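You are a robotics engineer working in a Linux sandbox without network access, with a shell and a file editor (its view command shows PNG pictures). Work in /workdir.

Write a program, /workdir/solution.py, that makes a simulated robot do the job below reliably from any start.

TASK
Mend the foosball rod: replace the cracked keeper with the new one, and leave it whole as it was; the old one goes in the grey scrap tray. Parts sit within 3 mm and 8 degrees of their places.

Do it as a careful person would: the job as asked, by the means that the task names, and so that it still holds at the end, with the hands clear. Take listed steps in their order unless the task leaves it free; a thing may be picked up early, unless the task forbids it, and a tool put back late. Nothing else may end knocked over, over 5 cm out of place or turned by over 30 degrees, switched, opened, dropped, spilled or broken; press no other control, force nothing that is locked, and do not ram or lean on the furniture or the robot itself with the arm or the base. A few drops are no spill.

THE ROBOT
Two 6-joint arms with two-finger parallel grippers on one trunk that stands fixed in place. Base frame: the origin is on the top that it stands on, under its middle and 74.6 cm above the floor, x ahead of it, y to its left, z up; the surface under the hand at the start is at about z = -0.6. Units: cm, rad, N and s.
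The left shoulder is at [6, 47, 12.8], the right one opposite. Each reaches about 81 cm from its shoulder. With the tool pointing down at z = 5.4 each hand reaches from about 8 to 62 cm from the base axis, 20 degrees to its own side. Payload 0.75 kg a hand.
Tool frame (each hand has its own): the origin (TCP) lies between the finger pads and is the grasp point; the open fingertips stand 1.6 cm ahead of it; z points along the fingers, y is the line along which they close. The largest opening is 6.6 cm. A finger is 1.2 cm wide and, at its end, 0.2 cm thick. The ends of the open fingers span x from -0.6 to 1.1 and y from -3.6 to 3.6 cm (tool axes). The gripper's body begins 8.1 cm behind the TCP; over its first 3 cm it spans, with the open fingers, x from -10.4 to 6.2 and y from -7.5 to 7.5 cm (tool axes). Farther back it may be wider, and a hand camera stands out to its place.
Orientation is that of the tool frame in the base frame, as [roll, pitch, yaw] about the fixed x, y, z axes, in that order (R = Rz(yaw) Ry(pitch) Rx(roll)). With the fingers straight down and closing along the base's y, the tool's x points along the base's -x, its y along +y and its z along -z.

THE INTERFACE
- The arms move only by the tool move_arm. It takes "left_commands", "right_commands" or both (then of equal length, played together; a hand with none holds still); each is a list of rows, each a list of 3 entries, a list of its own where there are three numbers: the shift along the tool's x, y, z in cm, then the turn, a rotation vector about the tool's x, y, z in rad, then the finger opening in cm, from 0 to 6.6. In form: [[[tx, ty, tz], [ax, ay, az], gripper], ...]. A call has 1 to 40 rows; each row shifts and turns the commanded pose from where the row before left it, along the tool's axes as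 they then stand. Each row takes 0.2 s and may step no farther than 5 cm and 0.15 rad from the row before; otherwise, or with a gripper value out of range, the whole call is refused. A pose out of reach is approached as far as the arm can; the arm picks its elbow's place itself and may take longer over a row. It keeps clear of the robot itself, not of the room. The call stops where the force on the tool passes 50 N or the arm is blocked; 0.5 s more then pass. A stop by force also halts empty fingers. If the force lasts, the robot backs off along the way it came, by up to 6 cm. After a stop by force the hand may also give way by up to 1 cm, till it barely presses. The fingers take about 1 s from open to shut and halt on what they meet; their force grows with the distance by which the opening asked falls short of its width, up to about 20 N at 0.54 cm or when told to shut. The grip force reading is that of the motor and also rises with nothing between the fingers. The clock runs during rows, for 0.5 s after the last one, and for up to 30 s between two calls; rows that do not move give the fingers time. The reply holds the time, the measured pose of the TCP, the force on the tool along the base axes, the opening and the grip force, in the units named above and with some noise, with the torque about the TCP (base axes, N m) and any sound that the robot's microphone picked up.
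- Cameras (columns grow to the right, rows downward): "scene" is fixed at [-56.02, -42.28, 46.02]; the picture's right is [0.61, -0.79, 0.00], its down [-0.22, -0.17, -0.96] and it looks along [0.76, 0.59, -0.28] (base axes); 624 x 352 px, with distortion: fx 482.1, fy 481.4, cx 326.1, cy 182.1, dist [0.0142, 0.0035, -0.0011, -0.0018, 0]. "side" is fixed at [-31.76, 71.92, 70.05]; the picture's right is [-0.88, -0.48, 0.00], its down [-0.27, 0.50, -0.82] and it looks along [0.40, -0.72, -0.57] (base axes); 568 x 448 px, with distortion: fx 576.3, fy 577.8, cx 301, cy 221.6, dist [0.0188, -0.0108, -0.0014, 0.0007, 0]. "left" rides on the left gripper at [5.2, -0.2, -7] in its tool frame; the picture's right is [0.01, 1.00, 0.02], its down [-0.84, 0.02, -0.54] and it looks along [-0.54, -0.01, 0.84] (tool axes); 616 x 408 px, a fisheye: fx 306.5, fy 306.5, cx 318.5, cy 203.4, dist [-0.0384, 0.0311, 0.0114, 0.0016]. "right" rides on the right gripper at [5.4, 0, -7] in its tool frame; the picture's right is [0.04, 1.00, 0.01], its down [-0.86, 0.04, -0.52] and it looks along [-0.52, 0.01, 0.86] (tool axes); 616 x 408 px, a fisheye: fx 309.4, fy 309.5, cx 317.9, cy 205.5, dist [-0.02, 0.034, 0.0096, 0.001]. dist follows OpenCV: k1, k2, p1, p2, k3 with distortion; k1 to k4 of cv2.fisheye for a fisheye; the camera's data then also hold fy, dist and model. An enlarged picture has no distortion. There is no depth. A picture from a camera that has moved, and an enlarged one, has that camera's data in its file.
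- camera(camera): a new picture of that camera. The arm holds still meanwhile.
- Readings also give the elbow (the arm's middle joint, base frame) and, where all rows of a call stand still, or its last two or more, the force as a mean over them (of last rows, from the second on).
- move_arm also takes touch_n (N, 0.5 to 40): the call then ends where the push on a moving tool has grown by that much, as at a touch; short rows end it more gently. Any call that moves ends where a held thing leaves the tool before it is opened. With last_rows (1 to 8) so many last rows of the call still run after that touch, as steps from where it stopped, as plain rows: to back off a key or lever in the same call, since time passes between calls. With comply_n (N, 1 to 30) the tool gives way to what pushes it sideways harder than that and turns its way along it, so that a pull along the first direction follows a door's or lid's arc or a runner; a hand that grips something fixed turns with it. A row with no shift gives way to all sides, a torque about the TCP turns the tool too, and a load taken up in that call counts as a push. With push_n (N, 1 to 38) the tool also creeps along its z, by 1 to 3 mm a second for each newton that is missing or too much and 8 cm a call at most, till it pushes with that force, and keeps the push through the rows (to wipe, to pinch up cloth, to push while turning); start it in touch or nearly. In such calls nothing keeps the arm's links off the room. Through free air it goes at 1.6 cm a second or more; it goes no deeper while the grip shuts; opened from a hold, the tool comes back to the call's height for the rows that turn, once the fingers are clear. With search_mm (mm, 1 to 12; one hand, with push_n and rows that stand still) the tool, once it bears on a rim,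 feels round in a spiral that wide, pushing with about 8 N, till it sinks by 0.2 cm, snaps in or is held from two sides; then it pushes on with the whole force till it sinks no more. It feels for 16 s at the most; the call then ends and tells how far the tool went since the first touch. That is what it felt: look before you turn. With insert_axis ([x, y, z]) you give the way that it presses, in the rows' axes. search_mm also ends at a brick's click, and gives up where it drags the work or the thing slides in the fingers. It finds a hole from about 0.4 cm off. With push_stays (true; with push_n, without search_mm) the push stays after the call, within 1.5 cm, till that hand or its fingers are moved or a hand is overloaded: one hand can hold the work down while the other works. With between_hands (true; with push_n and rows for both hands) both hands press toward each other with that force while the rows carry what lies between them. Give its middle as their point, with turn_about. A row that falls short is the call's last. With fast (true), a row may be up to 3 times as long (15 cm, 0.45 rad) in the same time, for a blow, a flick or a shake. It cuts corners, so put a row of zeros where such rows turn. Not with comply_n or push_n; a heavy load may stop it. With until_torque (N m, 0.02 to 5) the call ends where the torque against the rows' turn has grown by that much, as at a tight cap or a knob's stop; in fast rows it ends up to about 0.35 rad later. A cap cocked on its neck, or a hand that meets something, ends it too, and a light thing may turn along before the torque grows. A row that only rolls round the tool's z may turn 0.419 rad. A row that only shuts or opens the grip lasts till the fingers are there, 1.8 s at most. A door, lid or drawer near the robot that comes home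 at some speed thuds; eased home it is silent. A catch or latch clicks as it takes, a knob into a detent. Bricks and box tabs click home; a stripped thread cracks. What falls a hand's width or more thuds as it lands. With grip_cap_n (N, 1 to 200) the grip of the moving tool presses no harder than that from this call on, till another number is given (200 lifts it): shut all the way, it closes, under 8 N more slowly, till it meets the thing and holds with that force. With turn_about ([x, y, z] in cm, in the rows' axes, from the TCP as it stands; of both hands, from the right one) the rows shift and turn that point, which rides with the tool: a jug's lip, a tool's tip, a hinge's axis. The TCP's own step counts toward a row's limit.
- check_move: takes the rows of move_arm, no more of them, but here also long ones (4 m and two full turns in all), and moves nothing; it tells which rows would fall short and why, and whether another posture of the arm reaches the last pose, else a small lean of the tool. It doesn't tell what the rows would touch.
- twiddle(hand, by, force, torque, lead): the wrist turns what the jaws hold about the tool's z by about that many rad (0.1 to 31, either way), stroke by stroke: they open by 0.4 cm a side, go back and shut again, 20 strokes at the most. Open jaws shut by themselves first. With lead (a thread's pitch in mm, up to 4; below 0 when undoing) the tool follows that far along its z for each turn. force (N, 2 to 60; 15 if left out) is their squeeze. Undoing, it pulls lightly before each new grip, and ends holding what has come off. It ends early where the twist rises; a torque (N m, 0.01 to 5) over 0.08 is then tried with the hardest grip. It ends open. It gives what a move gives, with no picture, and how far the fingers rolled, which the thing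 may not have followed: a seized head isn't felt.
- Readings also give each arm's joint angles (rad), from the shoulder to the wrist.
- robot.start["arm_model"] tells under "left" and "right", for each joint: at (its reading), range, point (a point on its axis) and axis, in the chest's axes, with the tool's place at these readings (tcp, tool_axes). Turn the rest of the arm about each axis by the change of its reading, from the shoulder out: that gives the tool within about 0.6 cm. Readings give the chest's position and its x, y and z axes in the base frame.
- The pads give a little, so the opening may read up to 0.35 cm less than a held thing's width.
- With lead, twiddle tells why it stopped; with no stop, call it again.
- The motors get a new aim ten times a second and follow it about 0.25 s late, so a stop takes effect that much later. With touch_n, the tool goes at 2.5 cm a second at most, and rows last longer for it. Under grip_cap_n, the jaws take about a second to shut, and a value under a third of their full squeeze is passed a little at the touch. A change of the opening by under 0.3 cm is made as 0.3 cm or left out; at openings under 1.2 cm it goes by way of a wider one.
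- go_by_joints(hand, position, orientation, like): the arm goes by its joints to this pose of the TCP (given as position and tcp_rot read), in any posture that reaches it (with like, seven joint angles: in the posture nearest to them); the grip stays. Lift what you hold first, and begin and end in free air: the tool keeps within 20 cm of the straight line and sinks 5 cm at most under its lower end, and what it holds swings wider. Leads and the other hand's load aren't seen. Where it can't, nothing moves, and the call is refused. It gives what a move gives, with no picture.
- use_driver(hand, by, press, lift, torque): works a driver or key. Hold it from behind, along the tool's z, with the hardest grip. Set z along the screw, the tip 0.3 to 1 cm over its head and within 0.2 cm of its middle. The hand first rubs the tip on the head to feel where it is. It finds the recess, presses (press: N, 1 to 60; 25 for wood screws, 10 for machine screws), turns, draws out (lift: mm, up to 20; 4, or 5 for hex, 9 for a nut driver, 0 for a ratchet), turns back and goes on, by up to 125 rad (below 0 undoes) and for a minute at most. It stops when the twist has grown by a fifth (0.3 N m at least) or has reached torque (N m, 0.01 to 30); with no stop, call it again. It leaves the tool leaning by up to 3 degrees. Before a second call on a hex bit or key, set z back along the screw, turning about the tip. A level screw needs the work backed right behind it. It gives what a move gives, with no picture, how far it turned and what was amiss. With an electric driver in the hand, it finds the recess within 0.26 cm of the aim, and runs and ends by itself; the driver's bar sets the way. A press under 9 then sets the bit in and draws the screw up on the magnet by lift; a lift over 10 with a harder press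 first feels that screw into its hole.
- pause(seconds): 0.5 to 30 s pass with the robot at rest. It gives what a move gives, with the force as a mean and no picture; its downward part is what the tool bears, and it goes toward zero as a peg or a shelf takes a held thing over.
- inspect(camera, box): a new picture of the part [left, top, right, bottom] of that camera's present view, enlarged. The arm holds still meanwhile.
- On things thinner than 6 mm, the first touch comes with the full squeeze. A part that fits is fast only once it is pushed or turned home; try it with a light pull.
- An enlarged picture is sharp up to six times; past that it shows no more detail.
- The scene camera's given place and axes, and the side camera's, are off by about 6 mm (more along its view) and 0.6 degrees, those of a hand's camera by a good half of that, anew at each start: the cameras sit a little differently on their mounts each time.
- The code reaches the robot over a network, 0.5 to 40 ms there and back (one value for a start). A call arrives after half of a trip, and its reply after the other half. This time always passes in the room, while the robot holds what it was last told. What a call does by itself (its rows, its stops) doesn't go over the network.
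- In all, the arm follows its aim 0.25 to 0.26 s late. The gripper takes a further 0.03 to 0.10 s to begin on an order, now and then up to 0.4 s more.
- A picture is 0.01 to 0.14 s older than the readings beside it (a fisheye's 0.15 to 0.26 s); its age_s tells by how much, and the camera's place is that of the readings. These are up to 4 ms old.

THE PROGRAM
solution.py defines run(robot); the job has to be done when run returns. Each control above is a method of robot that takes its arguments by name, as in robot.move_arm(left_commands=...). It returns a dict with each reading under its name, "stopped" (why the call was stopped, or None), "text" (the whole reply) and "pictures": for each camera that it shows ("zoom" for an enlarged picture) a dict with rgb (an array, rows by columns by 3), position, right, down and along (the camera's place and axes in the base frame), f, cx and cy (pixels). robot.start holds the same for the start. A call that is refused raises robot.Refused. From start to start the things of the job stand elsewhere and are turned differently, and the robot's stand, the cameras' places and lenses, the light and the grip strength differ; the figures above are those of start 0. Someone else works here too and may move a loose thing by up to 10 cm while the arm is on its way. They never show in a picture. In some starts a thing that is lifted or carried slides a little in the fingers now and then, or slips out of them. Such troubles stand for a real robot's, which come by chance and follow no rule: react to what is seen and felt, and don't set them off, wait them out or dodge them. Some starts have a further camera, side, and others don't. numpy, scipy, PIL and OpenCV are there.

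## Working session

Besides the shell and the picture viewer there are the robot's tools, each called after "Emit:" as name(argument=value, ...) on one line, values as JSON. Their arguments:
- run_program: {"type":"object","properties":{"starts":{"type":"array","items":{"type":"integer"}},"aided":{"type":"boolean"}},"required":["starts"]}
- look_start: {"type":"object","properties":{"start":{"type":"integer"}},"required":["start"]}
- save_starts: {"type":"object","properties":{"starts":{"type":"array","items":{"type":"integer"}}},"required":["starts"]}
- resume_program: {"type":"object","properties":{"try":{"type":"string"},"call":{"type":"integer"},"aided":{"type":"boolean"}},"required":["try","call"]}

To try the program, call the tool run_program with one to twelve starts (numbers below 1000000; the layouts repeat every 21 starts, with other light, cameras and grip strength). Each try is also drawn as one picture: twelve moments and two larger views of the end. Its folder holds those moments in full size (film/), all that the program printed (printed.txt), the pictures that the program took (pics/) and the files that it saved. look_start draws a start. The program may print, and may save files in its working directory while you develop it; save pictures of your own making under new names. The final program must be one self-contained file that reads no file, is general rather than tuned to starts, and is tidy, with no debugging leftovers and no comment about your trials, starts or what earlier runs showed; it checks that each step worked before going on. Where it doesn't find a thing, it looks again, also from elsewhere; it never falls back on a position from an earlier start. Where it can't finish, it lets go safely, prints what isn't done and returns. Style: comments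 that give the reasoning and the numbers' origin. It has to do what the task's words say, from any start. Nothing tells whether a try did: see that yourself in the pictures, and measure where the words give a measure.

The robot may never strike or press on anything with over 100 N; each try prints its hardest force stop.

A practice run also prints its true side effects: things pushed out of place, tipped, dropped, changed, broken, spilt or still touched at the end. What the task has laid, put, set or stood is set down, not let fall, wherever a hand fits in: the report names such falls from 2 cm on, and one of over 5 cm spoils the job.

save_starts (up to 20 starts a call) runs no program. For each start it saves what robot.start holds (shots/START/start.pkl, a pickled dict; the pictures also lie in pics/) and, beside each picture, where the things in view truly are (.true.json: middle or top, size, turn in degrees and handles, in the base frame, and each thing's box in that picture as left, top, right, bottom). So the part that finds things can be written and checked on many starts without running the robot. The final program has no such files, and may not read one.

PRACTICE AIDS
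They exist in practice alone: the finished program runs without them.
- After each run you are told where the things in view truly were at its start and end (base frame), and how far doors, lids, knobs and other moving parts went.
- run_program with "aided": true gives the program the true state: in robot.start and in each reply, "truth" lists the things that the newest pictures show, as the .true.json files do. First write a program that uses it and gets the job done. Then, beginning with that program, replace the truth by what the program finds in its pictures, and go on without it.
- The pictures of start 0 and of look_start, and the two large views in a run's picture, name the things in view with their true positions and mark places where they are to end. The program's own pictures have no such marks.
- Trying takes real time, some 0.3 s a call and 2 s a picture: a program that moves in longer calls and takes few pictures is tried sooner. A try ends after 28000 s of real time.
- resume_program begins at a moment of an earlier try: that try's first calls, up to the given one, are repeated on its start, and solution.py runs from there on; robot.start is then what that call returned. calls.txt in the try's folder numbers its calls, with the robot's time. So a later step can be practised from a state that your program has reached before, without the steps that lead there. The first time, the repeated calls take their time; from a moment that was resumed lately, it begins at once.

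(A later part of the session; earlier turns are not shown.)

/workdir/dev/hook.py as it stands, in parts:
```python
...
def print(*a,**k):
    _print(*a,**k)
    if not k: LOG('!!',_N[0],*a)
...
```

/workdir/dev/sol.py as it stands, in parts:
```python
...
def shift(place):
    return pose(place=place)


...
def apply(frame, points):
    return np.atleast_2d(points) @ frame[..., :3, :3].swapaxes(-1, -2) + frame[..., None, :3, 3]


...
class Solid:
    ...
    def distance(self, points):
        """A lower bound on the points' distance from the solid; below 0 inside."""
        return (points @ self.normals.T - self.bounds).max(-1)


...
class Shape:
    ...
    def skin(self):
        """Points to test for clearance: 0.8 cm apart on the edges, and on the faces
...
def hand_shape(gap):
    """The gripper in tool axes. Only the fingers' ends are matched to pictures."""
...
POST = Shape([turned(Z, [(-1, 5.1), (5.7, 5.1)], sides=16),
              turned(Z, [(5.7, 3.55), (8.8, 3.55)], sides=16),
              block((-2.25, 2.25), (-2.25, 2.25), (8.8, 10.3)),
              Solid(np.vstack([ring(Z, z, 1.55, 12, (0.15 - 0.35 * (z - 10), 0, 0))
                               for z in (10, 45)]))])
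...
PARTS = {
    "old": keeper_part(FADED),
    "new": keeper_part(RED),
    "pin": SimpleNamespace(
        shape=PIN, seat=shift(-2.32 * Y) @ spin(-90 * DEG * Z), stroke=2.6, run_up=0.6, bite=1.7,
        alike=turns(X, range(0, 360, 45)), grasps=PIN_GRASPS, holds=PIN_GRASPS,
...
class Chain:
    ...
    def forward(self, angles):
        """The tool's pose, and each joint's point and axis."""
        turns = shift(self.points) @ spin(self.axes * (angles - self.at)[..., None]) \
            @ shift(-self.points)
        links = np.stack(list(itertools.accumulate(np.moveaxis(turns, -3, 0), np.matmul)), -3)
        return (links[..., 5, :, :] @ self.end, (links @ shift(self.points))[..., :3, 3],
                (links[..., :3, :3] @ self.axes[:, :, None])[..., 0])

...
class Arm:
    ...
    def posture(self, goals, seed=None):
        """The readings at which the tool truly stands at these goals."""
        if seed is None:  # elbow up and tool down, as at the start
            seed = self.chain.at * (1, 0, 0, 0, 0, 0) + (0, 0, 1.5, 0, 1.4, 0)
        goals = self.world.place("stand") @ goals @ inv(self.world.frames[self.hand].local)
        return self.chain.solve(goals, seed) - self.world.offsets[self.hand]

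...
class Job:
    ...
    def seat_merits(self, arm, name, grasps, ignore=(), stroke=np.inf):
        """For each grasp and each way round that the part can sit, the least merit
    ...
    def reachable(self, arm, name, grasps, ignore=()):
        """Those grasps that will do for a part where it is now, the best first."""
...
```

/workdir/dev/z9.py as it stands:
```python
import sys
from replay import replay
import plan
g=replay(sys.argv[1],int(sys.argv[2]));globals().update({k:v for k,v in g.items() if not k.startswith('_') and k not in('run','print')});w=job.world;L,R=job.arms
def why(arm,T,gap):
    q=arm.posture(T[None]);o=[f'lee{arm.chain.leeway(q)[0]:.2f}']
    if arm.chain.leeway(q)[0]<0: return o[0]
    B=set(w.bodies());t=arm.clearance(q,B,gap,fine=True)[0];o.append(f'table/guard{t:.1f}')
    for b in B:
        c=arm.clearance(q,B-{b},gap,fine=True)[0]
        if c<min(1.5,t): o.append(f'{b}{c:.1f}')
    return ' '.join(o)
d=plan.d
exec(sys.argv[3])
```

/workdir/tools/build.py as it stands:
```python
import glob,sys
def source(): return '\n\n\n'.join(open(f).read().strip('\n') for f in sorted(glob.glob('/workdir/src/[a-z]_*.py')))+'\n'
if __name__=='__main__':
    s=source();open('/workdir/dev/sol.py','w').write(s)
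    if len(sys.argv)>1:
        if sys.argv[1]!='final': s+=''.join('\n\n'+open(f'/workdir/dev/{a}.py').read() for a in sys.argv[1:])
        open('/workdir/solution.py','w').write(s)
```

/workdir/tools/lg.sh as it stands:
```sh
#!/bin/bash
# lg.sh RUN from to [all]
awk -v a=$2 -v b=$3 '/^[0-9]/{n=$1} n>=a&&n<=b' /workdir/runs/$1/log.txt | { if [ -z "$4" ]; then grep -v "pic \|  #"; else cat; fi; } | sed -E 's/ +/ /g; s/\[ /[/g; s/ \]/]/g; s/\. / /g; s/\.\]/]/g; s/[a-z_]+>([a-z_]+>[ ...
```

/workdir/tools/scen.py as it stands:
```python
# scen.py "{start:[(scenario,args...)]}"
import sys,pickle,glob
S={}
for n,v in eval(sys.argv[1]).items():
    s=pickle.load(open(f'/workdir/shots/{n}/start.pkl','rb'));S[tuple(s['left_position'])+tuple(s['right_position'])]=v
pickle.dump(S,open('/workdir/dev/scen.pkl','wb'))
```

```bash
cd /workdir && export OMP_NUM_THREADS=1 && grep -n " l step>take_off>take_mounted>take>grip" runs/030_start{12,54,33}/log.txt runs/028_start306/log.txt | cut -c1-60 ; cat > /tmp/q2.py <<'E'
import sol
for k in ('seat_merits','best_grasp'): setattr(Job,k,getattr(sol.Job,k))
for k in ('clearance','merit','load_room'): setattr(Arm,k,getattr(sol.Arm,k))
G,M=job.reachable(L,'pin',PARTS['pin'].grasps);S=job.seat_merits(L,'pin',G)
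P=PARTS['pin']
def posts(T,gap):
    q=L.posture(T[None]);skin=hand_shape(round(gap,1)).skin;o=[]
    for a in q+w.offsets['left'],q:
        tools,j,_=L.chain.forward(a);pts=apply(tools,skin)[0]
        D=np.array([s.distance(pts) for s in POST.solids]);k,i=np.unravel_index(D.argmin(),D.shape)
        o.append(f'{D.min():.2f}@{k}{skin[i].round(0)}')
    return ' '.join(o)
for i in np.argsort(-np.minimum(M,S[:,0]))[:7]:
    T=P.seat@G[i];print(round(M[i],2),T[:3,2].round(2),T[:3,0].round(2),S[i][0].round(2))
    print('    ',' | '.join(posts(P.seat@shift(x*X)@G[i],1.76) for x in (0,1.3,2.6)),'| out',posts(T@shift(-7*Z),4))
E
n=$(grep -m1 " l step>take_off>take_mounted>take>grip" runs/030_start12/log.txt | cut -d' ' -f1); cd dev && python3 z9.py 030_start12 $((n-1)) "$(cat /tmp/q2.py)"
```

```text
runs/030_start12/log.txt:281:93 t94 l step>take_off>take_mou
runs/030_start12/log.txt:307:106 t115 l step>take_off>take_m
runs/030_start54/log.txt:287:93 t96 l step>take_off>take_mou
runs/030_start54/log.txt:312:105 t115 l step>take_off>take_m
runs/030_start33/log.txt:253:94 t94 l step>take_off>take_mou
runs/030_start33/log.txt:282:108 t116 l step>take_off>take_m
runs/028_start306/log.txt:330:98 t96 l step>take_off>take_mo
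runs/028_start306/log.txt:355:109 t110 l step>take_off>take_
0.31 [ 0.38  0.17 -0.91] [-0.07  0.98  0.16] 0.19
     0.52@3[ -8.   2. -10.] 0.40@3[ -9.   2. -10.] | 0.59@3[ -7.   2. -10.] 0.51@3[ -8.   2. -10.] | 0.32@1[-0. -1.  1.] 0.29@1[-0. -1.  1.] | out 3.55@3[ -9.   2. -10.] 3.57@3[ -9.   2. -10.]
0.34 [ 0.38  0.17 -0.91] [ 0.07 -0.98 -0.16] 0.19
     1.19@3[ 6. -1. -8.] 1.43@3[ 6. -1. -8.] | 0.73@3[ 6. -1. -8.] 0.78@3[ 6. -1. -8.] | 0.13@1[1. 1. 1.] 0.19@1[1. 1. 1.] | out 4.32@3[ 6. -1. -8.] 4.53@3[ 6. -1. -8.]
0.14 [ 0.36  0.34 -0.87] [ 0.13 -0.94 -0.32] 0.12
     0.26@3[ 6. -1. -8.] 0.42@3[ 6. -1. -8.] | 0.39@3[ 5. -1. -8.] 0.36@3[ 6. -1. -8.] | 0.07@3[ 3. -4. -8.] 0.36@1[1. 1. 1.] | out 2.56@3[ 3. -7. -8.] 3.05@3[ 3. -7. -8.]
0.14 [ 0.38  0.17 -0.91] [ 0.07 -0.98 -0.16] 0.09
     1.51@3[ 6. -1. -8.] 1.76@3[ 6. -1. -8.] | 0.91@3[ 6. -1. -8.] 1.11@3[ 6. -1. -8.] | 0.47@1[1. 1. 1.] 0.53@1[1. 1. 1.] | out 4.64@3[ 6. -1. -8.] 4.85@3[ 6. -1. -8.]
0.07 [ 0.38  0.17 -0.91] [-0.07  0.98  0.16] 0.14
     0.62@3[ -9.   2. -10.] 0.58@3[ -9.   2. -10.] | 0.77@3[ -7.   2. -10.] 0.69@3[ -8.   2. -10.] | 0.58@1[-0. -1.  1.] 0.65@1[-0. -1.  1.] | out 3.72@3[ -9.   2. -10.] 3.69@3[-10.   2. -10.]
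0.1 [ 0.36  0.34 -0.87] [ 0.13 -0.94 -0.32] 0.06
     0.09@3[ 6. -1. -8.] 0.14@3[ 6. -1. -8.] | 0.22@3[ 5. -1. -8.] 0.29@3[ 5. -1. -8.] | -0.19@3[ 3. -4. -8.] 0.08@1[1. 1. 1.] | out 2.29@3[ 3. -7. -8.] 2.79@3[ 3. -7. -8.]
0.09 [ 0.87  0.34 -0.36] [-0.32  0.94  0.13] 0.04
     1.75@0[-2. -3. -3.] 2.32@0[-2. -3. -3.] | 0.89@1[-2. -1. -3.] 1.78@0[-2. -3. -3.] | -0.08@1[-1. -1. -1.] 1.18@1[-1. -1. -2.] | out 4.76@1[-0. -3.  1.] 5.64@0[-0. -3.  1.]
```

```bash
cd /workdir && export OMP_NUM_THREADS=1 && cat /tmp/near0; cat /tmp/near1; sed -n 1,200p dev/mock.py | cut -c1-220
```

```text
[3, 48, 149, 171, 184, 222, 239, 281, 330, 389, 429, 434, 452, 475, 488][34, 113, 151, 173, 214, 230, 242, 297, 364, 425, 431, 443, 460, 477, 499]"""mock.py first last : the whole job, kinematically, on made-up layouts"""
import pickle,sys,time,traceback
import sol
from sol import *
np.set_printoptions(precision=1,suppress=True,linewidth=220)
O=pickle.load(open('/workdir/dev/offs0.pkl','rb'))+pickle.load(open('/workdir/dev/offs1.pkl','rb'))
HOLD=[block((-3.5,3.5),(-3,3),(0,.8)),block((-2.1,2.1),(-1.9,1.9),(0,3.4))]
def layout(n):
    r=np.random.default_rng(n);u=r.uniform
    while True:
        d=u(9.3,21.5);yaw=-104+(d-9.7)*1.2+r.normal(0,3);post=np.array([r.normal(0,1.7),-d,0]);S=spin(yaw*DEG*Z)@shift(-post)@shift(u(9,10)*Z)
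        hold=np.array([u(10,18),u(-16,-6.5),TABLE]);tray=np.array([r.normal(-17.9,.6),r.normal(-15.3,1.2),TABLE]);new=np.array([u(-4,22),u(-10,10.5),-1.35])
        if length(new[:2]-hold[:2])>8 and length(new[:2]-post[:2])>8.5 and length(new[:2]-(min(new[0],14),0))>3.5 and length(hold[:2]-post[:2])>9.5 and post[0]-tray[0]>14.5: break
    return S,shift(new)@spin(u(0,7)*Z),shift(tray)@spin(r.normal(0,8)*DEG*Z),shift(hold)@spin(u(0,7)*Z),O[r.integers(len(O))],r.integers(20)
def make(n):
    S,new,tray,hold,(D,off,E),k=layout(n);s=pickle.load(open(f'/workdir/shots/{k}/start.pkl','rb'));sol.RANDOM=np.random.default_rng(0)
    job=Job(SimpleNamespace(start=s,Refused=KeyError));w=job.world;w.offsets={h:v.copy() for h,v in off.items()};job.log=log=[];job.near=[9,'']
    w.put('stand',None,E@S,spread(0,0),STAND)
    def survey():
        for a in job.arms: w.follow(a.hand,a.chain.tool(a.angles),a.angles)
        for k in('old','pin','bumper'): w.frames[k].shape=PARTS[k].shape
        w.put('new','stand',new,spread(0,0),PARTS['new'].shape);w.put('tray','stand',tray,spread(0,0),TRAYS[0])
        w.put("leaflet","stand",shift((0,max(9,new[1,3]+2.5),TABLE))@LEAN,spread(0,0),Shape([block((-30,30),(0,20),(3,30))]))
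        for a in job.arms: job.retire(a)
    job.survey=survey;e=job.eyes;e.look=lambda *a:True;e.clutter=lambda sp,c:0.2+(length(sp[:,:2]-hold[:2,3])<8.5)
    def go(a,path):
        if np.isnan(path).any(): raise Setback('NAN path')
        T=inv(w.place('stand')@hold)@a.chain.tool(path+w.offsets[a.hand]);P=hand_shape(round(a.gap,1)).skin
        if a.held: P=np.vstack([P,apply(w.place(a.held,a.hand),PARTS[a.held].shape.skin)])
        c=min(x.distance(apply(T,P)).min() for x in HOLD)
        if c<job.near[0]: job.near=[round(c,1),'>'.join(f.name for f in traceback.extract_stack()[-6:-2])+f':{a.held}']
        w.follow(a.hand,a.chain.tool(path[-1]),path[-1]);return True
    def slide(a,way,dist,limit,until=None):
        a.heard=''
        if way[2]<-.9:
            dist=min(dist,max(apply(job.at(a.held),PARTS[a.held].shape.corners)[:,2].min()-TABLE-.4*(length(job.at(a.held)[:2,3]-tray[:2,3])<7),0))
        elif until and dist>=job.misfit(a.held)[0]: dist=job.misfit(a.held)[0];a.heard='snap'
        q=a.posture(shift(np.linspace(0,dist,20)[:,None]*way)@a.tool,a.angles);ok=a.chain.leeway(q)>0
        P=apply(a.chain.tool(np.nan_to_num(q)),hand_shape(round(a.gap,1)).skin);ok&=np.min([x.distance(P).min(-1) for x in POST.solids],0)>-.15
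        if not ok.all(): log.append(f'slide short {a.held} {ok.sum()}')
        ok=np.minimum.accumulate(ok)
        if ok.any(): go(a,q[ok])
    def grip(a,g):
        a.gap=g or min((length(w.place(p,a.hand)[:3,3]),job.width(p,w.place(a.hand,p))) for p in PARTS if not job.held(p))[1]-.1;w.frames[a.hand].shape=hand_shape(round(a.gap,1))
    for a in job.arms:
        a.play=lambda p,a=a:go(a,p);a.relax=lambda:None;a.slide=lambda *k,a=a:slide(a,*k);a.grip=lambda g,a=a:grip(a,g)
    sa=job.shift_aside;job.shift_aside=lambda a,p:(log.append('shift '+p),sa(a,p))
    to=job.take_off;job.take_off=lambda a,p:(log.append('RIGHT') if p=='pin' and a is job.right else 0,to(a,p))
    sol.print=lambda t:log.append(t[9:-1].replace('the ',''))
    return job
if __name__=='__main__':
  for n in eval(sys.argv[1]):
    t=time.time();job=make(n);S,new=layout(n)[:2]
    try: job.mend()
    except Exception: job.log.append(traceback.format_exc()[-300:])
    L=[f'{k}'+(f' x{c}' if (c:=len(list(g)))>1 else '') for k,g in itertools.groupby(job.log)]
    print(n,'FAIL' if job.undone() else 'ok','post',job.at('post')[:2,3],'new',new[:2,3],f'{time.time()-t:.0f}s',*(['HOLD',*job.near] if job.near[0]<.3 else []),'; '.join(L),flush=True)
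```

```bash
cd /workdir/dev && export OMP_NUM_THREADS=1 && (python3 mock.py "$(cat /tmp/near0)" > /tmp/m0 2>&1 & python3 mock.py "$(cat /tmp/near1)" > /tmp/m1 2>&1 & wait); cat /tmp/m0 /tmp/m1 | cut -c1-230
```

```text
3 ok post [ 1.2 -9.2] new [-3.2  4.5] 23s shift new; new keeper had to be moved first
48 ok post [ -1.6 -10.8] new [15.2 -3.7] 32s shift new x2; RIGHT; shift new
149 ok post [ 0.9 -9. ] new [4.4 9.6] 19s slide short pin 18; slide short pin 6
171 ok post [ 0.7 -9.8] new [19.2  2.3] 22s shift new
184 ok post [ 0.1 -8.9] new [2.1 4.5] 25s slide short pin 18; slide short pin 7; shift new
222 ok post [ -1.1 -10.5] new [12.3  8.7] 23s RIGHT
239 ok post [  3.5 -10. ] new [20.4  2.6] 15s 
281 ok post [ 2.3 -9.8] new [7.8 9.9] 14s 
330 ok post [ 1.4 -9.7] new [8.9 8.3] 17s 
389 ok post [ 0.5 -8.6] new [10.   6.4] 18s slide short pin 18; slide short pin 3
429 ok post [-0.5 -9.3] new [2.3 9.3] 17s slide short pin 18; slide short pin 7
434 ok post [  0.9 -10.5] new [-2.5  9.3] 16s 
452 FAIL post [-1.6 -9.8] new [0.6 5. ] 44s RIGHT; slide short pin 18; slide short pin 9; shift new; shift pin; lock pin had to be moved first; shift pin; lock pin had to be moved first; shift pin; lock pin had to be moved first; 
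475 ok post [ 2.2 -9.5] new [15.7 -4.2] 17s shift new
488 ok post [-0.3 -8.9] new [16.7 -3.4] 27s shift new
34 ok post [ 4.2 -9.3] new [9.5 9.8] 16s 
113 ok post [  0.1 -10.1] new [-2.8  4.5] 22s shift new; new keeper had to be moved first
151 ok post [ 1.9 -8.9] new [-3.5 10.4] 43s cracked keeper needs a better grip
173 ok post [  0.6 -10.2] new [19.1  9.4] 18s 
214 ok post [ 1.7 -9.7] new [7.8 4.2] 19s shift new
230 ok post [-0.7 -9.6] new [4.6 8.5] 20s 
242 ok post [  0.8 -10.9] new [14.3  7. ] 16s 
297 ok post [ -1.1 -10.6] new [19.7  6.7] 22s RIGHT
364 ok post [ 1.2 -9.5] new [10.5  6.5] 16s 
425 ok post [ 1.3 -9.8] new [12.1  5.1] 42s cracked keeper needs a better grip; shift old
431 ok post [  1.1 -10.5] new [3.7 8.4] 29s cracked keeper needs a better grip
443 ok post [-1.9 -9.2] new [15. 10.] 25s RIGHT
460 ok post [-0.4 -9.9] new [1.8 7.1] 18s slide short pin 19
477 ok post [-0.8 -9.4] new [18.4 -4.4] 18s 
499 ok post [ -0.2 -10.1] new [ 7.1 -4.4] 22s shift new
```

```bash
cd /workdir && export OMP_NUM_THREADS=1 && python3 tools/scen.py "{13:[('rightpin',)],10:[('rightpin',)]}" && python3 tools/build.py hook inject
```

```text
(no output)
```

Emit:
run_program(starts=[12,33,13,10,8,17], aided=true)

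```text
start 12: the program ran to its end; ended at 695 s after 606 calls; force stops 0; side effects: none; picture: runs/031_start12/film.png
truly, at the start (base frame, cm): new keeper middle [11.9, -20.7, 5.7], turned -77.0 degrees; yellow lock pin middle [8.4, -2.2, 9.2], turned -104.0 degrees; black end bumper middle [6.2, -14.6, 9.2], turned 76.0 degrees; cracked keeper middle [9.4, -2.4, 7.1], turned -104.0 degrees; grey scrap tray top [0.2, 17.8, -0.4], turned -97.0 degrees; leaflet middle [36.4, -11.6, 12.5], turned -111.0 degrees; figure holder middle [-0.3, -12.1, 0.9], turned 64.0 degrees; grey scrap tray middle [0.2, 17.8, 1.1], turned -97.0 degrees
truly, at the end (base frame, cm): new keeper middle [9.4, -2.4, 7.1], turned -105.0 degrees; yellow lock pin middle [8.5, -2.2, 9.2], turned -104.0 degrees; black end bumper middle [6.2, -14.6, 9.2], turned 166.0 degrees; cracked keeper middle [-0.6, 16.5, 1.4], turned 89.0 degrees; grey scrap tray top [0.2, 17.8, -0.4], turned -97.0 degrees; leaflet middle [36.4, -11.6, 12.5], turned -111.0 degrees; figure holder middle [-0.3, -12.1, 0.9], turned 64.0 degrees; grey scrap tray middle [0.2, 17.8, 1.1], turned -97.0 degrees
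SCENARIO [('rightpin',)]
MERIT left 0.19
MERIT right 0.08
Setback: the lock pin didn't come off.
Setback: the lock pin didn't come off.
Setback: the lock pin didn't come off.
Setback: the lock pin didn't come off.
The rod is mended.

start 33: the program ran to its end; ended at 668 s after 569 calls; force stops 0; side effects: none; picture: runs/031_start33/film.png
truly, at the start (base frame, cm): new keeper middle [11.9, -20.7, 5.7], turned -77.0 degrees; yellow lock pin middle [8.4, -2.2, 9.2], turned -104.0 degrees; black end bumper middle [6.2, -14.6, 9.2], turned 76.0 degrees; cracked keeper middle [9.4, -2.4, 7.1], turned -104.0 degrees; grey scrap tray top [0.2, 17.8, -0.4], turned -97.0 degrees; leaflet middle [36.4, -11.6, 12.5], turned -111.0 degrees; figure holder middle [-0.3, -12.1, 0.9], turned 64.0 degrees; grey scrap tray middle [0.2, 17.8, 1.1], turned -97.0 degrees
truly, at the end (base frame, cm): new keeper middle [9.4, -2.4, 7.1], turned -104.0 degrees; yellow lock pin middle [8.3, -2.2, 9.2], turned -104.0 degrees; black end bumper middle [6.2, -14.6, 9.2], turned 166.0 degrees; cracked keeper middle [-0.4, 16.6, 1.4], turned 80.0 degrees; grey scrap tray top [0.2, 17.8, -0.4], turned -97.0 degrees; leaflet middle [36.4, -11.6, 12.5], turned -111.0 degrees; figure holder middle [-0.3, -12.1, 0.9], turned 64.0 degrees; grey scrap tray middle [0.2, 17.8, 1.1], turned -97.0 degrees
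SCENARIO [('rightpin',)]
MERIT left 0.23
MERIT right 0.09
Setback: the lock pin didn't come off.
Setback: the lock pin didn't come off.
Setback: the lock pin didn't come off.
The rod is mended.

start 13: the program ran to its end; ended at 692 s after 551 calls; force stops 0; side effects: none; picture: runs/031_start13/film.png
truly, at the start (base frame, cm): new keeper middle [22.0, -4.3, 6.0], turned -19.0 degrees; yellow lock pin middle [11.8, -1.3, 9.4], turned -99.0 degrees; black end bumper middle [10.9, -13.9, 9.4], turned 81.0 degrees; cracked keeper middle [12.8, -1.5, 7.3], turned -99.0 degrees; grey scrap tray top [0.1, 18.4, -0.1], turned -95.0 degrees; leaflet middle [40.6, -11.0, 12.7], turned -103.0 degrees; grey scrap tray middle [0.1, 18.4, 1.3], turned -95.0 degrees; figure holder middle [-4.8, -11.8, 1.1], turned -101.0 degrees
truly, at the end (base frame, cm): new keeper middle [12.6, -1.4, 7.3], turned -99.0 degrees; yellow lock pin middle [11.9, -1.3, 9.5], turned -97.0 degrees; black end bumper middle [10.9, -13.9, 9.4], turned -9.0 degrees; cracked keeper middle [0.8, 17.5, 1.7], turned 109.0 degrees; grey scrap tray top [0.1, 18.4, -0.1], turned -95.0 degrees; leaflet middle [40.6, -11.0, 12.7], turned -103.0 degrees; figure holder middle [-4.8, -11.8, 1.1], turned -101.0 degrees; grey scrap tray middle [0.1, 18.4, 1.3], turned -95.0 degrees
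SCENARIO [('rightpin',)]
MERIT left 0.48
MERIT right 0.64
Setback: the hand met something.
Setback: the lock pin isn't home.
The rod is mended.

start 10: the program ran to its end; ended at 516 s after 461 calls; force stops 0; side effects: none; picture: runs/031_start10/film.png
truly, at the start (base frame, cm): new keeper middle [11.7, -24.4, 5.6], turned -17.0 degrees; yellow lock pin middle [12.0, -5.3, 9.1], turned -97.0 degrees; black end bumper middle [11.3, -17.9, 9.1], turned 83.0 degrees; cracked keeper middle [12.9, -5.5, 7.0], turned -97.0 degrees; grey scrap tray top [2.0, 14.8, -0.5], turned -101.0 degrees; leaflet middle [30.9, -2.9, 12.3], turned -104.0 degrees
truly, at the end (base frame, cm): new keeper middle [12.9, -5.4, 7.0], turned -97.0 degrees; yellow lock pin middle [12.0, -5.3, 9.1], turned -97.0 degrees; black end bumper middle [11.3, -17.9, 9.1], turned -7.0 degrees; cracked keeper middle [2.6, 13.6, 1.3], turned -77.0 degrees; grey scrap tray top [2.2, 14.8, -0.5], turned -100.0 degrees; leaflet middle [30.9, -2.9, 12.3], turned -104.0 degrees; figure holder middle [-6.5, -14.6, 0.8], turned -50.0 degrees; grey scrap tray middle [2.2, 14.8, 0.8], turned -100.0 degrees
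SCENARIO [('rightpin',)]
MERIT left 0.21
MERIT right 1.2
The rod is mended.

start 8: the program ran to its end; ended at 530 s after 438 calls; force stops 0; side effects: none; picture: runs/031_start8/film.png
truly, at the start (base frame, cm): new keeper middle [-0.3, -19.8, 6.2], turned 76.0 degrees; yellow lock pin middle [10.0, -0.9, 9.6], turned -104.0 degrees; black end bumper middle [7.8, -13.3, 9.6], turned 76.0 degrees; cracked keeper middle [10.9, -1.1, 7.5], turned -104.0 degrees; grey scrap tray top [-0.4, 20.3, 0.0], turned -94.0 degrees; leaflet middle [32.0, -9.0, 12.9], turned -88.0 degrees; grey scrap tray middle [-0.4, 20.3, 1.5], turned -94.0 degrees
truly, at the end (base frame, cm): new keeper middle [10.9, -1.1, 7.5], turned 76.0 degrees; yellow lock pin middle [10.0, -0.9, 9.6], turned -105.0 degrees; black end bumper middle [7.8, -13.3, 9.6], turned 166.0 degrees; cracked keeper middle [-0.2, 19.7, 1.8], turned 110.0 degrees; grey scrap tray top [-0.4, 20.3, 0.0], turned -94.0 degrees; leaflet middle [32.0, -9.0, 12.9], turned -88.0 degrees; grey scrap tray middle [-0.4, 20.3, 1.5], turned -94.0 degrees; figure holder middle [-8.8, -12.1, 1.3], turned -126.0 degrees
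SCENARIO [('rightpin',)]
MERIT left 0.21
MERIT right -0.11
Setback: the arm was stopped on its way.
Setback: the bumper doesn't show where it was.
The rod is mended.

start 17: the program ran to its end; ended at 657 s after 558 calls; force stops 0; side effects: none; picture: runs/031_start17/film.png
truly, at the start (base frame, cm): new keeper middle [20.3, 0.2, 5.7], turned 94.0 degrees; yellow lock pin middle [9.8, -0.6, 9.1], turned -100.0 degrees; black end bumper middle [8.6, -13.1, 9.1], turned 80.0 degrees; cracked keeper middle [10.8, -0.8, 7.0], turned -100.0 degrees; grey scrap tray top [-0.4, 20.0, -0.5], turned -105.0 degrees; leaflet middle [38.3, 1.4, 12.4], turned -97.0 degrees; figure holder middle [-4.5, -13.1, 0.8], turned -49.0 degrees
truly, at the end (base frame, cm): new keeper middle [10.8, -0.7, 7.0], turned 79.0 degrees; yellow lock pin middle [9.9, -0.6, 9.1], turned -100.0 degrees; black end bumper middle [8.6, -13.1, 9.1], turned -10.0 degrees; cracked keeper middle [0.5, 18.0, 1.3], turned -126.0 degrees; grey scrap tray top [-0.3, 19.9, -0.5], turned -104.0 degrees; figure holder middle [-4.5, -13.1, 0.8], turned -49.0 degrees; grey scrap tray middle [-0.3, 19.9, 0.9], turned -104.0 degrees; leaflet middle [38.3, 1.4, 12.4], turned -97.0 degrees
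SCENARIO [('rightpin',)]
MERIT left 0.21
MERIT right 0.13
Setback: a place is out of reach.
Setback: the cracked keeper needs a better grip.
The rod is mended.
```

```bash
cd /workdir && cat tools/scen.py; sed -n 1,14p dev/inject.py | cut -c1-200; grep -n "rightpin" -A8 dev/inject.py | cut -c1-200; for s in 12 33 13 8 17; do echo $s; grep '!!' runs/031_start$s/log.txt | tail -n +4; done
```

```text
# scen.py "{start:[(scenario,args...)]}"
import sys,pickle,glob
S={}
for n,v in eval(sys.argv[1]).items():
    s=pickle.load(open(f'/workdir/shots/{n}/start.pkl','rb'));S[tuple(s['left_position'])+tuple(s['right_position'])]=v
pickle.dump(S,open('/workdir/dev/scen.pkl','wb'))
# ---- fault injection: the scenario is chosen by the layout ----
_S=_pk.load(open('/workdir/dev/scen.pkl','rb'));_run2=run
def run(robot):
    k=min(_S,key=lambda k:length(np.array(k)-np.r_[robot.start['left_position'],robot.start['right_position']]));print('SCENARIO',_S[k])
    for s in _S[k]: globals()['_sc_'+s[0]](*s[1:])
    _run2(robot)
def _wrap(cls,n,fn):
    f=getattr(cls,n);setattr(cls,n,lambda s,*a,**k:fn(f,s,*a,**k))
def _sc_noside():
    def g(f,s,start): f(s,start);s.fixed=['scene']
    _wrap(World,'__init__',g)
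def _sc_move(name,dx,dy):
    """the belief is shifted, as if the thing had been moved the other way"""
    c=[0]
42:def _sc_rightpin():
43-    def g(f,s,arm,n,*a,**k):
44-        r=f(s,arm,n,*a,**k)
45-        if n=='pin' and a==(['new'],): print('MERIT',arm.hand,round(r[1],2));return r[0],(r[1] if arm is s.right else 0)
46-        return r
47-    _wrap(Job,'best_grasp',g)
12
!! 132 Setback: the lock pin didn't come off.
!! 185 Setback: the lock pin didn't come off.
!! 236 Setback: the lock pin didn't come off.
!! 286 Setback: the lock pin didn't come off.
!! 606 The rod is mended.
33
!! 137 Setback: the lock pin didn't come off.
!! 191 Setback: the lock pin didn't come off.
!! 242 Setback: the lock pin didn't come off.
!! 569 The rod is mended.
13
!! 306 Setback: the hand met something.
!! 454 Setback: the lock pin isn't home.
!! 551 The rod is mended.
8
!! 213 Setback: the arm was stopped on its way.
!! 361 Setback: the bumper doesn't show where it was.
!! 438 The rod is mended.
17
!! 161 Setback: a place is out of reach.
!! 244 Setback: the cracked keeper needs a better grip.
!! 558 The rod is mended.
```

```bash
cd /workdir && W=130 tools/lg.sh 031_start12 104 140; echo; W=130 tools/lg.sh 031_start8 208 216; echo;  W=130 tools/lg.sh 031_start13 300 309
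```

```text
 => stayed new [17.12 6.99 -1.34 -0.15 -0.18 26.91]
109 t108 r take_off>take_mounted>take>settle 9 p [4.13 -3.13 1.71] F [7 2 2] g 3.32 0.0
111 t111 r take_off>take_mounted>take>settle 9 p [1.05 -2.77 0.43] F [6 2 2] g 3.32 0.0
113 t113 r take_off>take_mounted>take>grip 5 p [0.99 -2.83 0.43] F [7 3 2] g 1.67 22.2
 => check_hold pin [-0 -0.02 -0.03 -0.47 0.33 -0.13] hand [0.33 -0 1.17] x [-0.99 0.01 -0.17]
115 t115 r take_off>slide 5 p [0.96 -2.85 0.44] F [6 7 3] g 1.67 21.6
116 t117 r take_off>slide 9 p [0.96 -2.85 0.44] F [6 9 2] g 1.67 22.0
117 t119 r take_off>slide 9 p [0.96 -2.87 0.4] F [4 16 2] g 1.67 21.7
118 t122 r take_off>slide 9 p [0.96 -2.95 0.43] F [5 18 3] g 1.67 21.8
119 t122 r take_off>slide 9 p [0.96 -2.95 0.43] F [5 17 3] g 1.67 22.1 right hand out of reach, approached as far as the arm can: 
120 t124 r take_off>slide>relax 7 p [0.95 -2.95 0.46] F [7 -0 2] g 1.67 21.8
 => check_hold pin [0.11 -0.04 0.03 -0.56 -0.22 -0.97] hand [0.34 0 1.14] x [-0.99 0.01 -0.17]
124 t126 r take_off>slide 5 p [0.93 -2.96 0.46] F [12 3 4] g 1.67 21.9
125 t128 r take_off>slide 9 p [0.9 -2.99 0.42] F [6 7 2] g 1.67 21.6
126 t131 r take_off>slide 9 p [0.89 -2.99 0.4] F [9 13 4] g 1.67 22.4
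127 t133 r take_off>slide 9 p [0.88 -3 0.4] F [8 14 5] g 1.67 22.3
128 t135 r take_off>slide 9 p [0.88 -3.03 0.4] F [13 16 4] g 1.67 22.1
129 t137 r take_off>slide>relax 7 p [0.87 -3.03 0.42] F [9 0 4] g 1.67 21.9
 => check_hold pin [0.14 -0.1 0.03 -0.87 -0.21 -2.58] hand [0.35 0.01 1.13] x [-0.99 0.01 -0.16]
!! 132 Setback: the lock pin didn't come off.
133 t139 r recover>relax 7 p [0.87 -3.04 0.42] F [10 1 3] g 1.67 22.0
134 t142 r let_go>grip 5 p [0.87 -3.04 0.41] F [1 0 -0] g 3.47 0.1
135 t145 r recover>let_go 14 p [6.99 -4.28 2.75] F [-6 -4 -4] g 3.47 0.1
 => let_go pin [0.15 -0.05 0.03 -1.01 -0.26 -1.49]
139 t153 r retire>travel 37 p [21.57 12.51 14.68] F [-6 1 4] g 3.47 0.1

208 t264 r fetch>take>grip 5 p [20.84 -6.21 -0.76] F [-1 -0 5] g 2.76 32.5
 => check_hold new [20.88 -6.23 -1.29 0.13 -0.11 0.57] hand [0.17 -0 0.51] x [0.98 0 -0.17]
210 t266 r fetch>lift 9 p [20.79 -6.17 1.97] F [-1 -1 -6] g 2.76 33.1
 => check_hold new [20.88 -6.17 -0.09 0.11 -0.1 1.03] hand [0.48 -0.01 2] x [0.98 -0 -0.17]
213 t269 r thread>carry>travel 14 p [18.67 -3.57 5.36] F [-1 -1 1] g 0.0 25.7 stopped in row 6 (right hand): the held thing left t
!! 213 Setback: the arm was stopped on its way.
214 t271 r recover>relax 7 p [18.65 -3.55 5.36] F [1 -0 -0] g 0.0 26.1
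215 t272 r let_go>grip 5 p [18.66 -3.58 5.36] F [2 1 -2] g 3.5 0.1
216 t276 r recover>let_go 14 p [19.89 -3.63 11.97] F [-2 0 -5] g 3.5 0.0

 => stayed pin [-3.72 26.46 -9.1 -21.8 -1.37 8.18]
 => stayed pin [-3.72 26.46 -9.1 -21.76 -1.47 8.25]
303 t369 r fetch>take>settle 9 p [26.8 -1.2 -5.57] F [-1 -2 4] g 3.36 0.1
 => stayed pin [-3.7 26.45 -9.09 -21.67 -1.67 8.4]
305 t371 r fetch>take>settle 9 p [26.41 0.36 -8.38] F [3 -6 16] g 3.27 0.0
306 t373 r fetch>take>settle 7 p [26.74 -0.38 -6.97] F [0 1 -6] g 3.36 0.0
!! 306 Setback: the hand met something.
307 t375 r recover>relax 7 p [26.74 -0.43 -6.97] F [-2 0 -4] g 3.36 0.0
308 t378 r recover 12 p [27.26 -3.43 -1.82] F [-0 1 -6] g 3.36 0.0
309 t384 r retire>travel 26 p [24.34 5.77 14.62] F [-1 -1 -5] g 3.36 0.1
```

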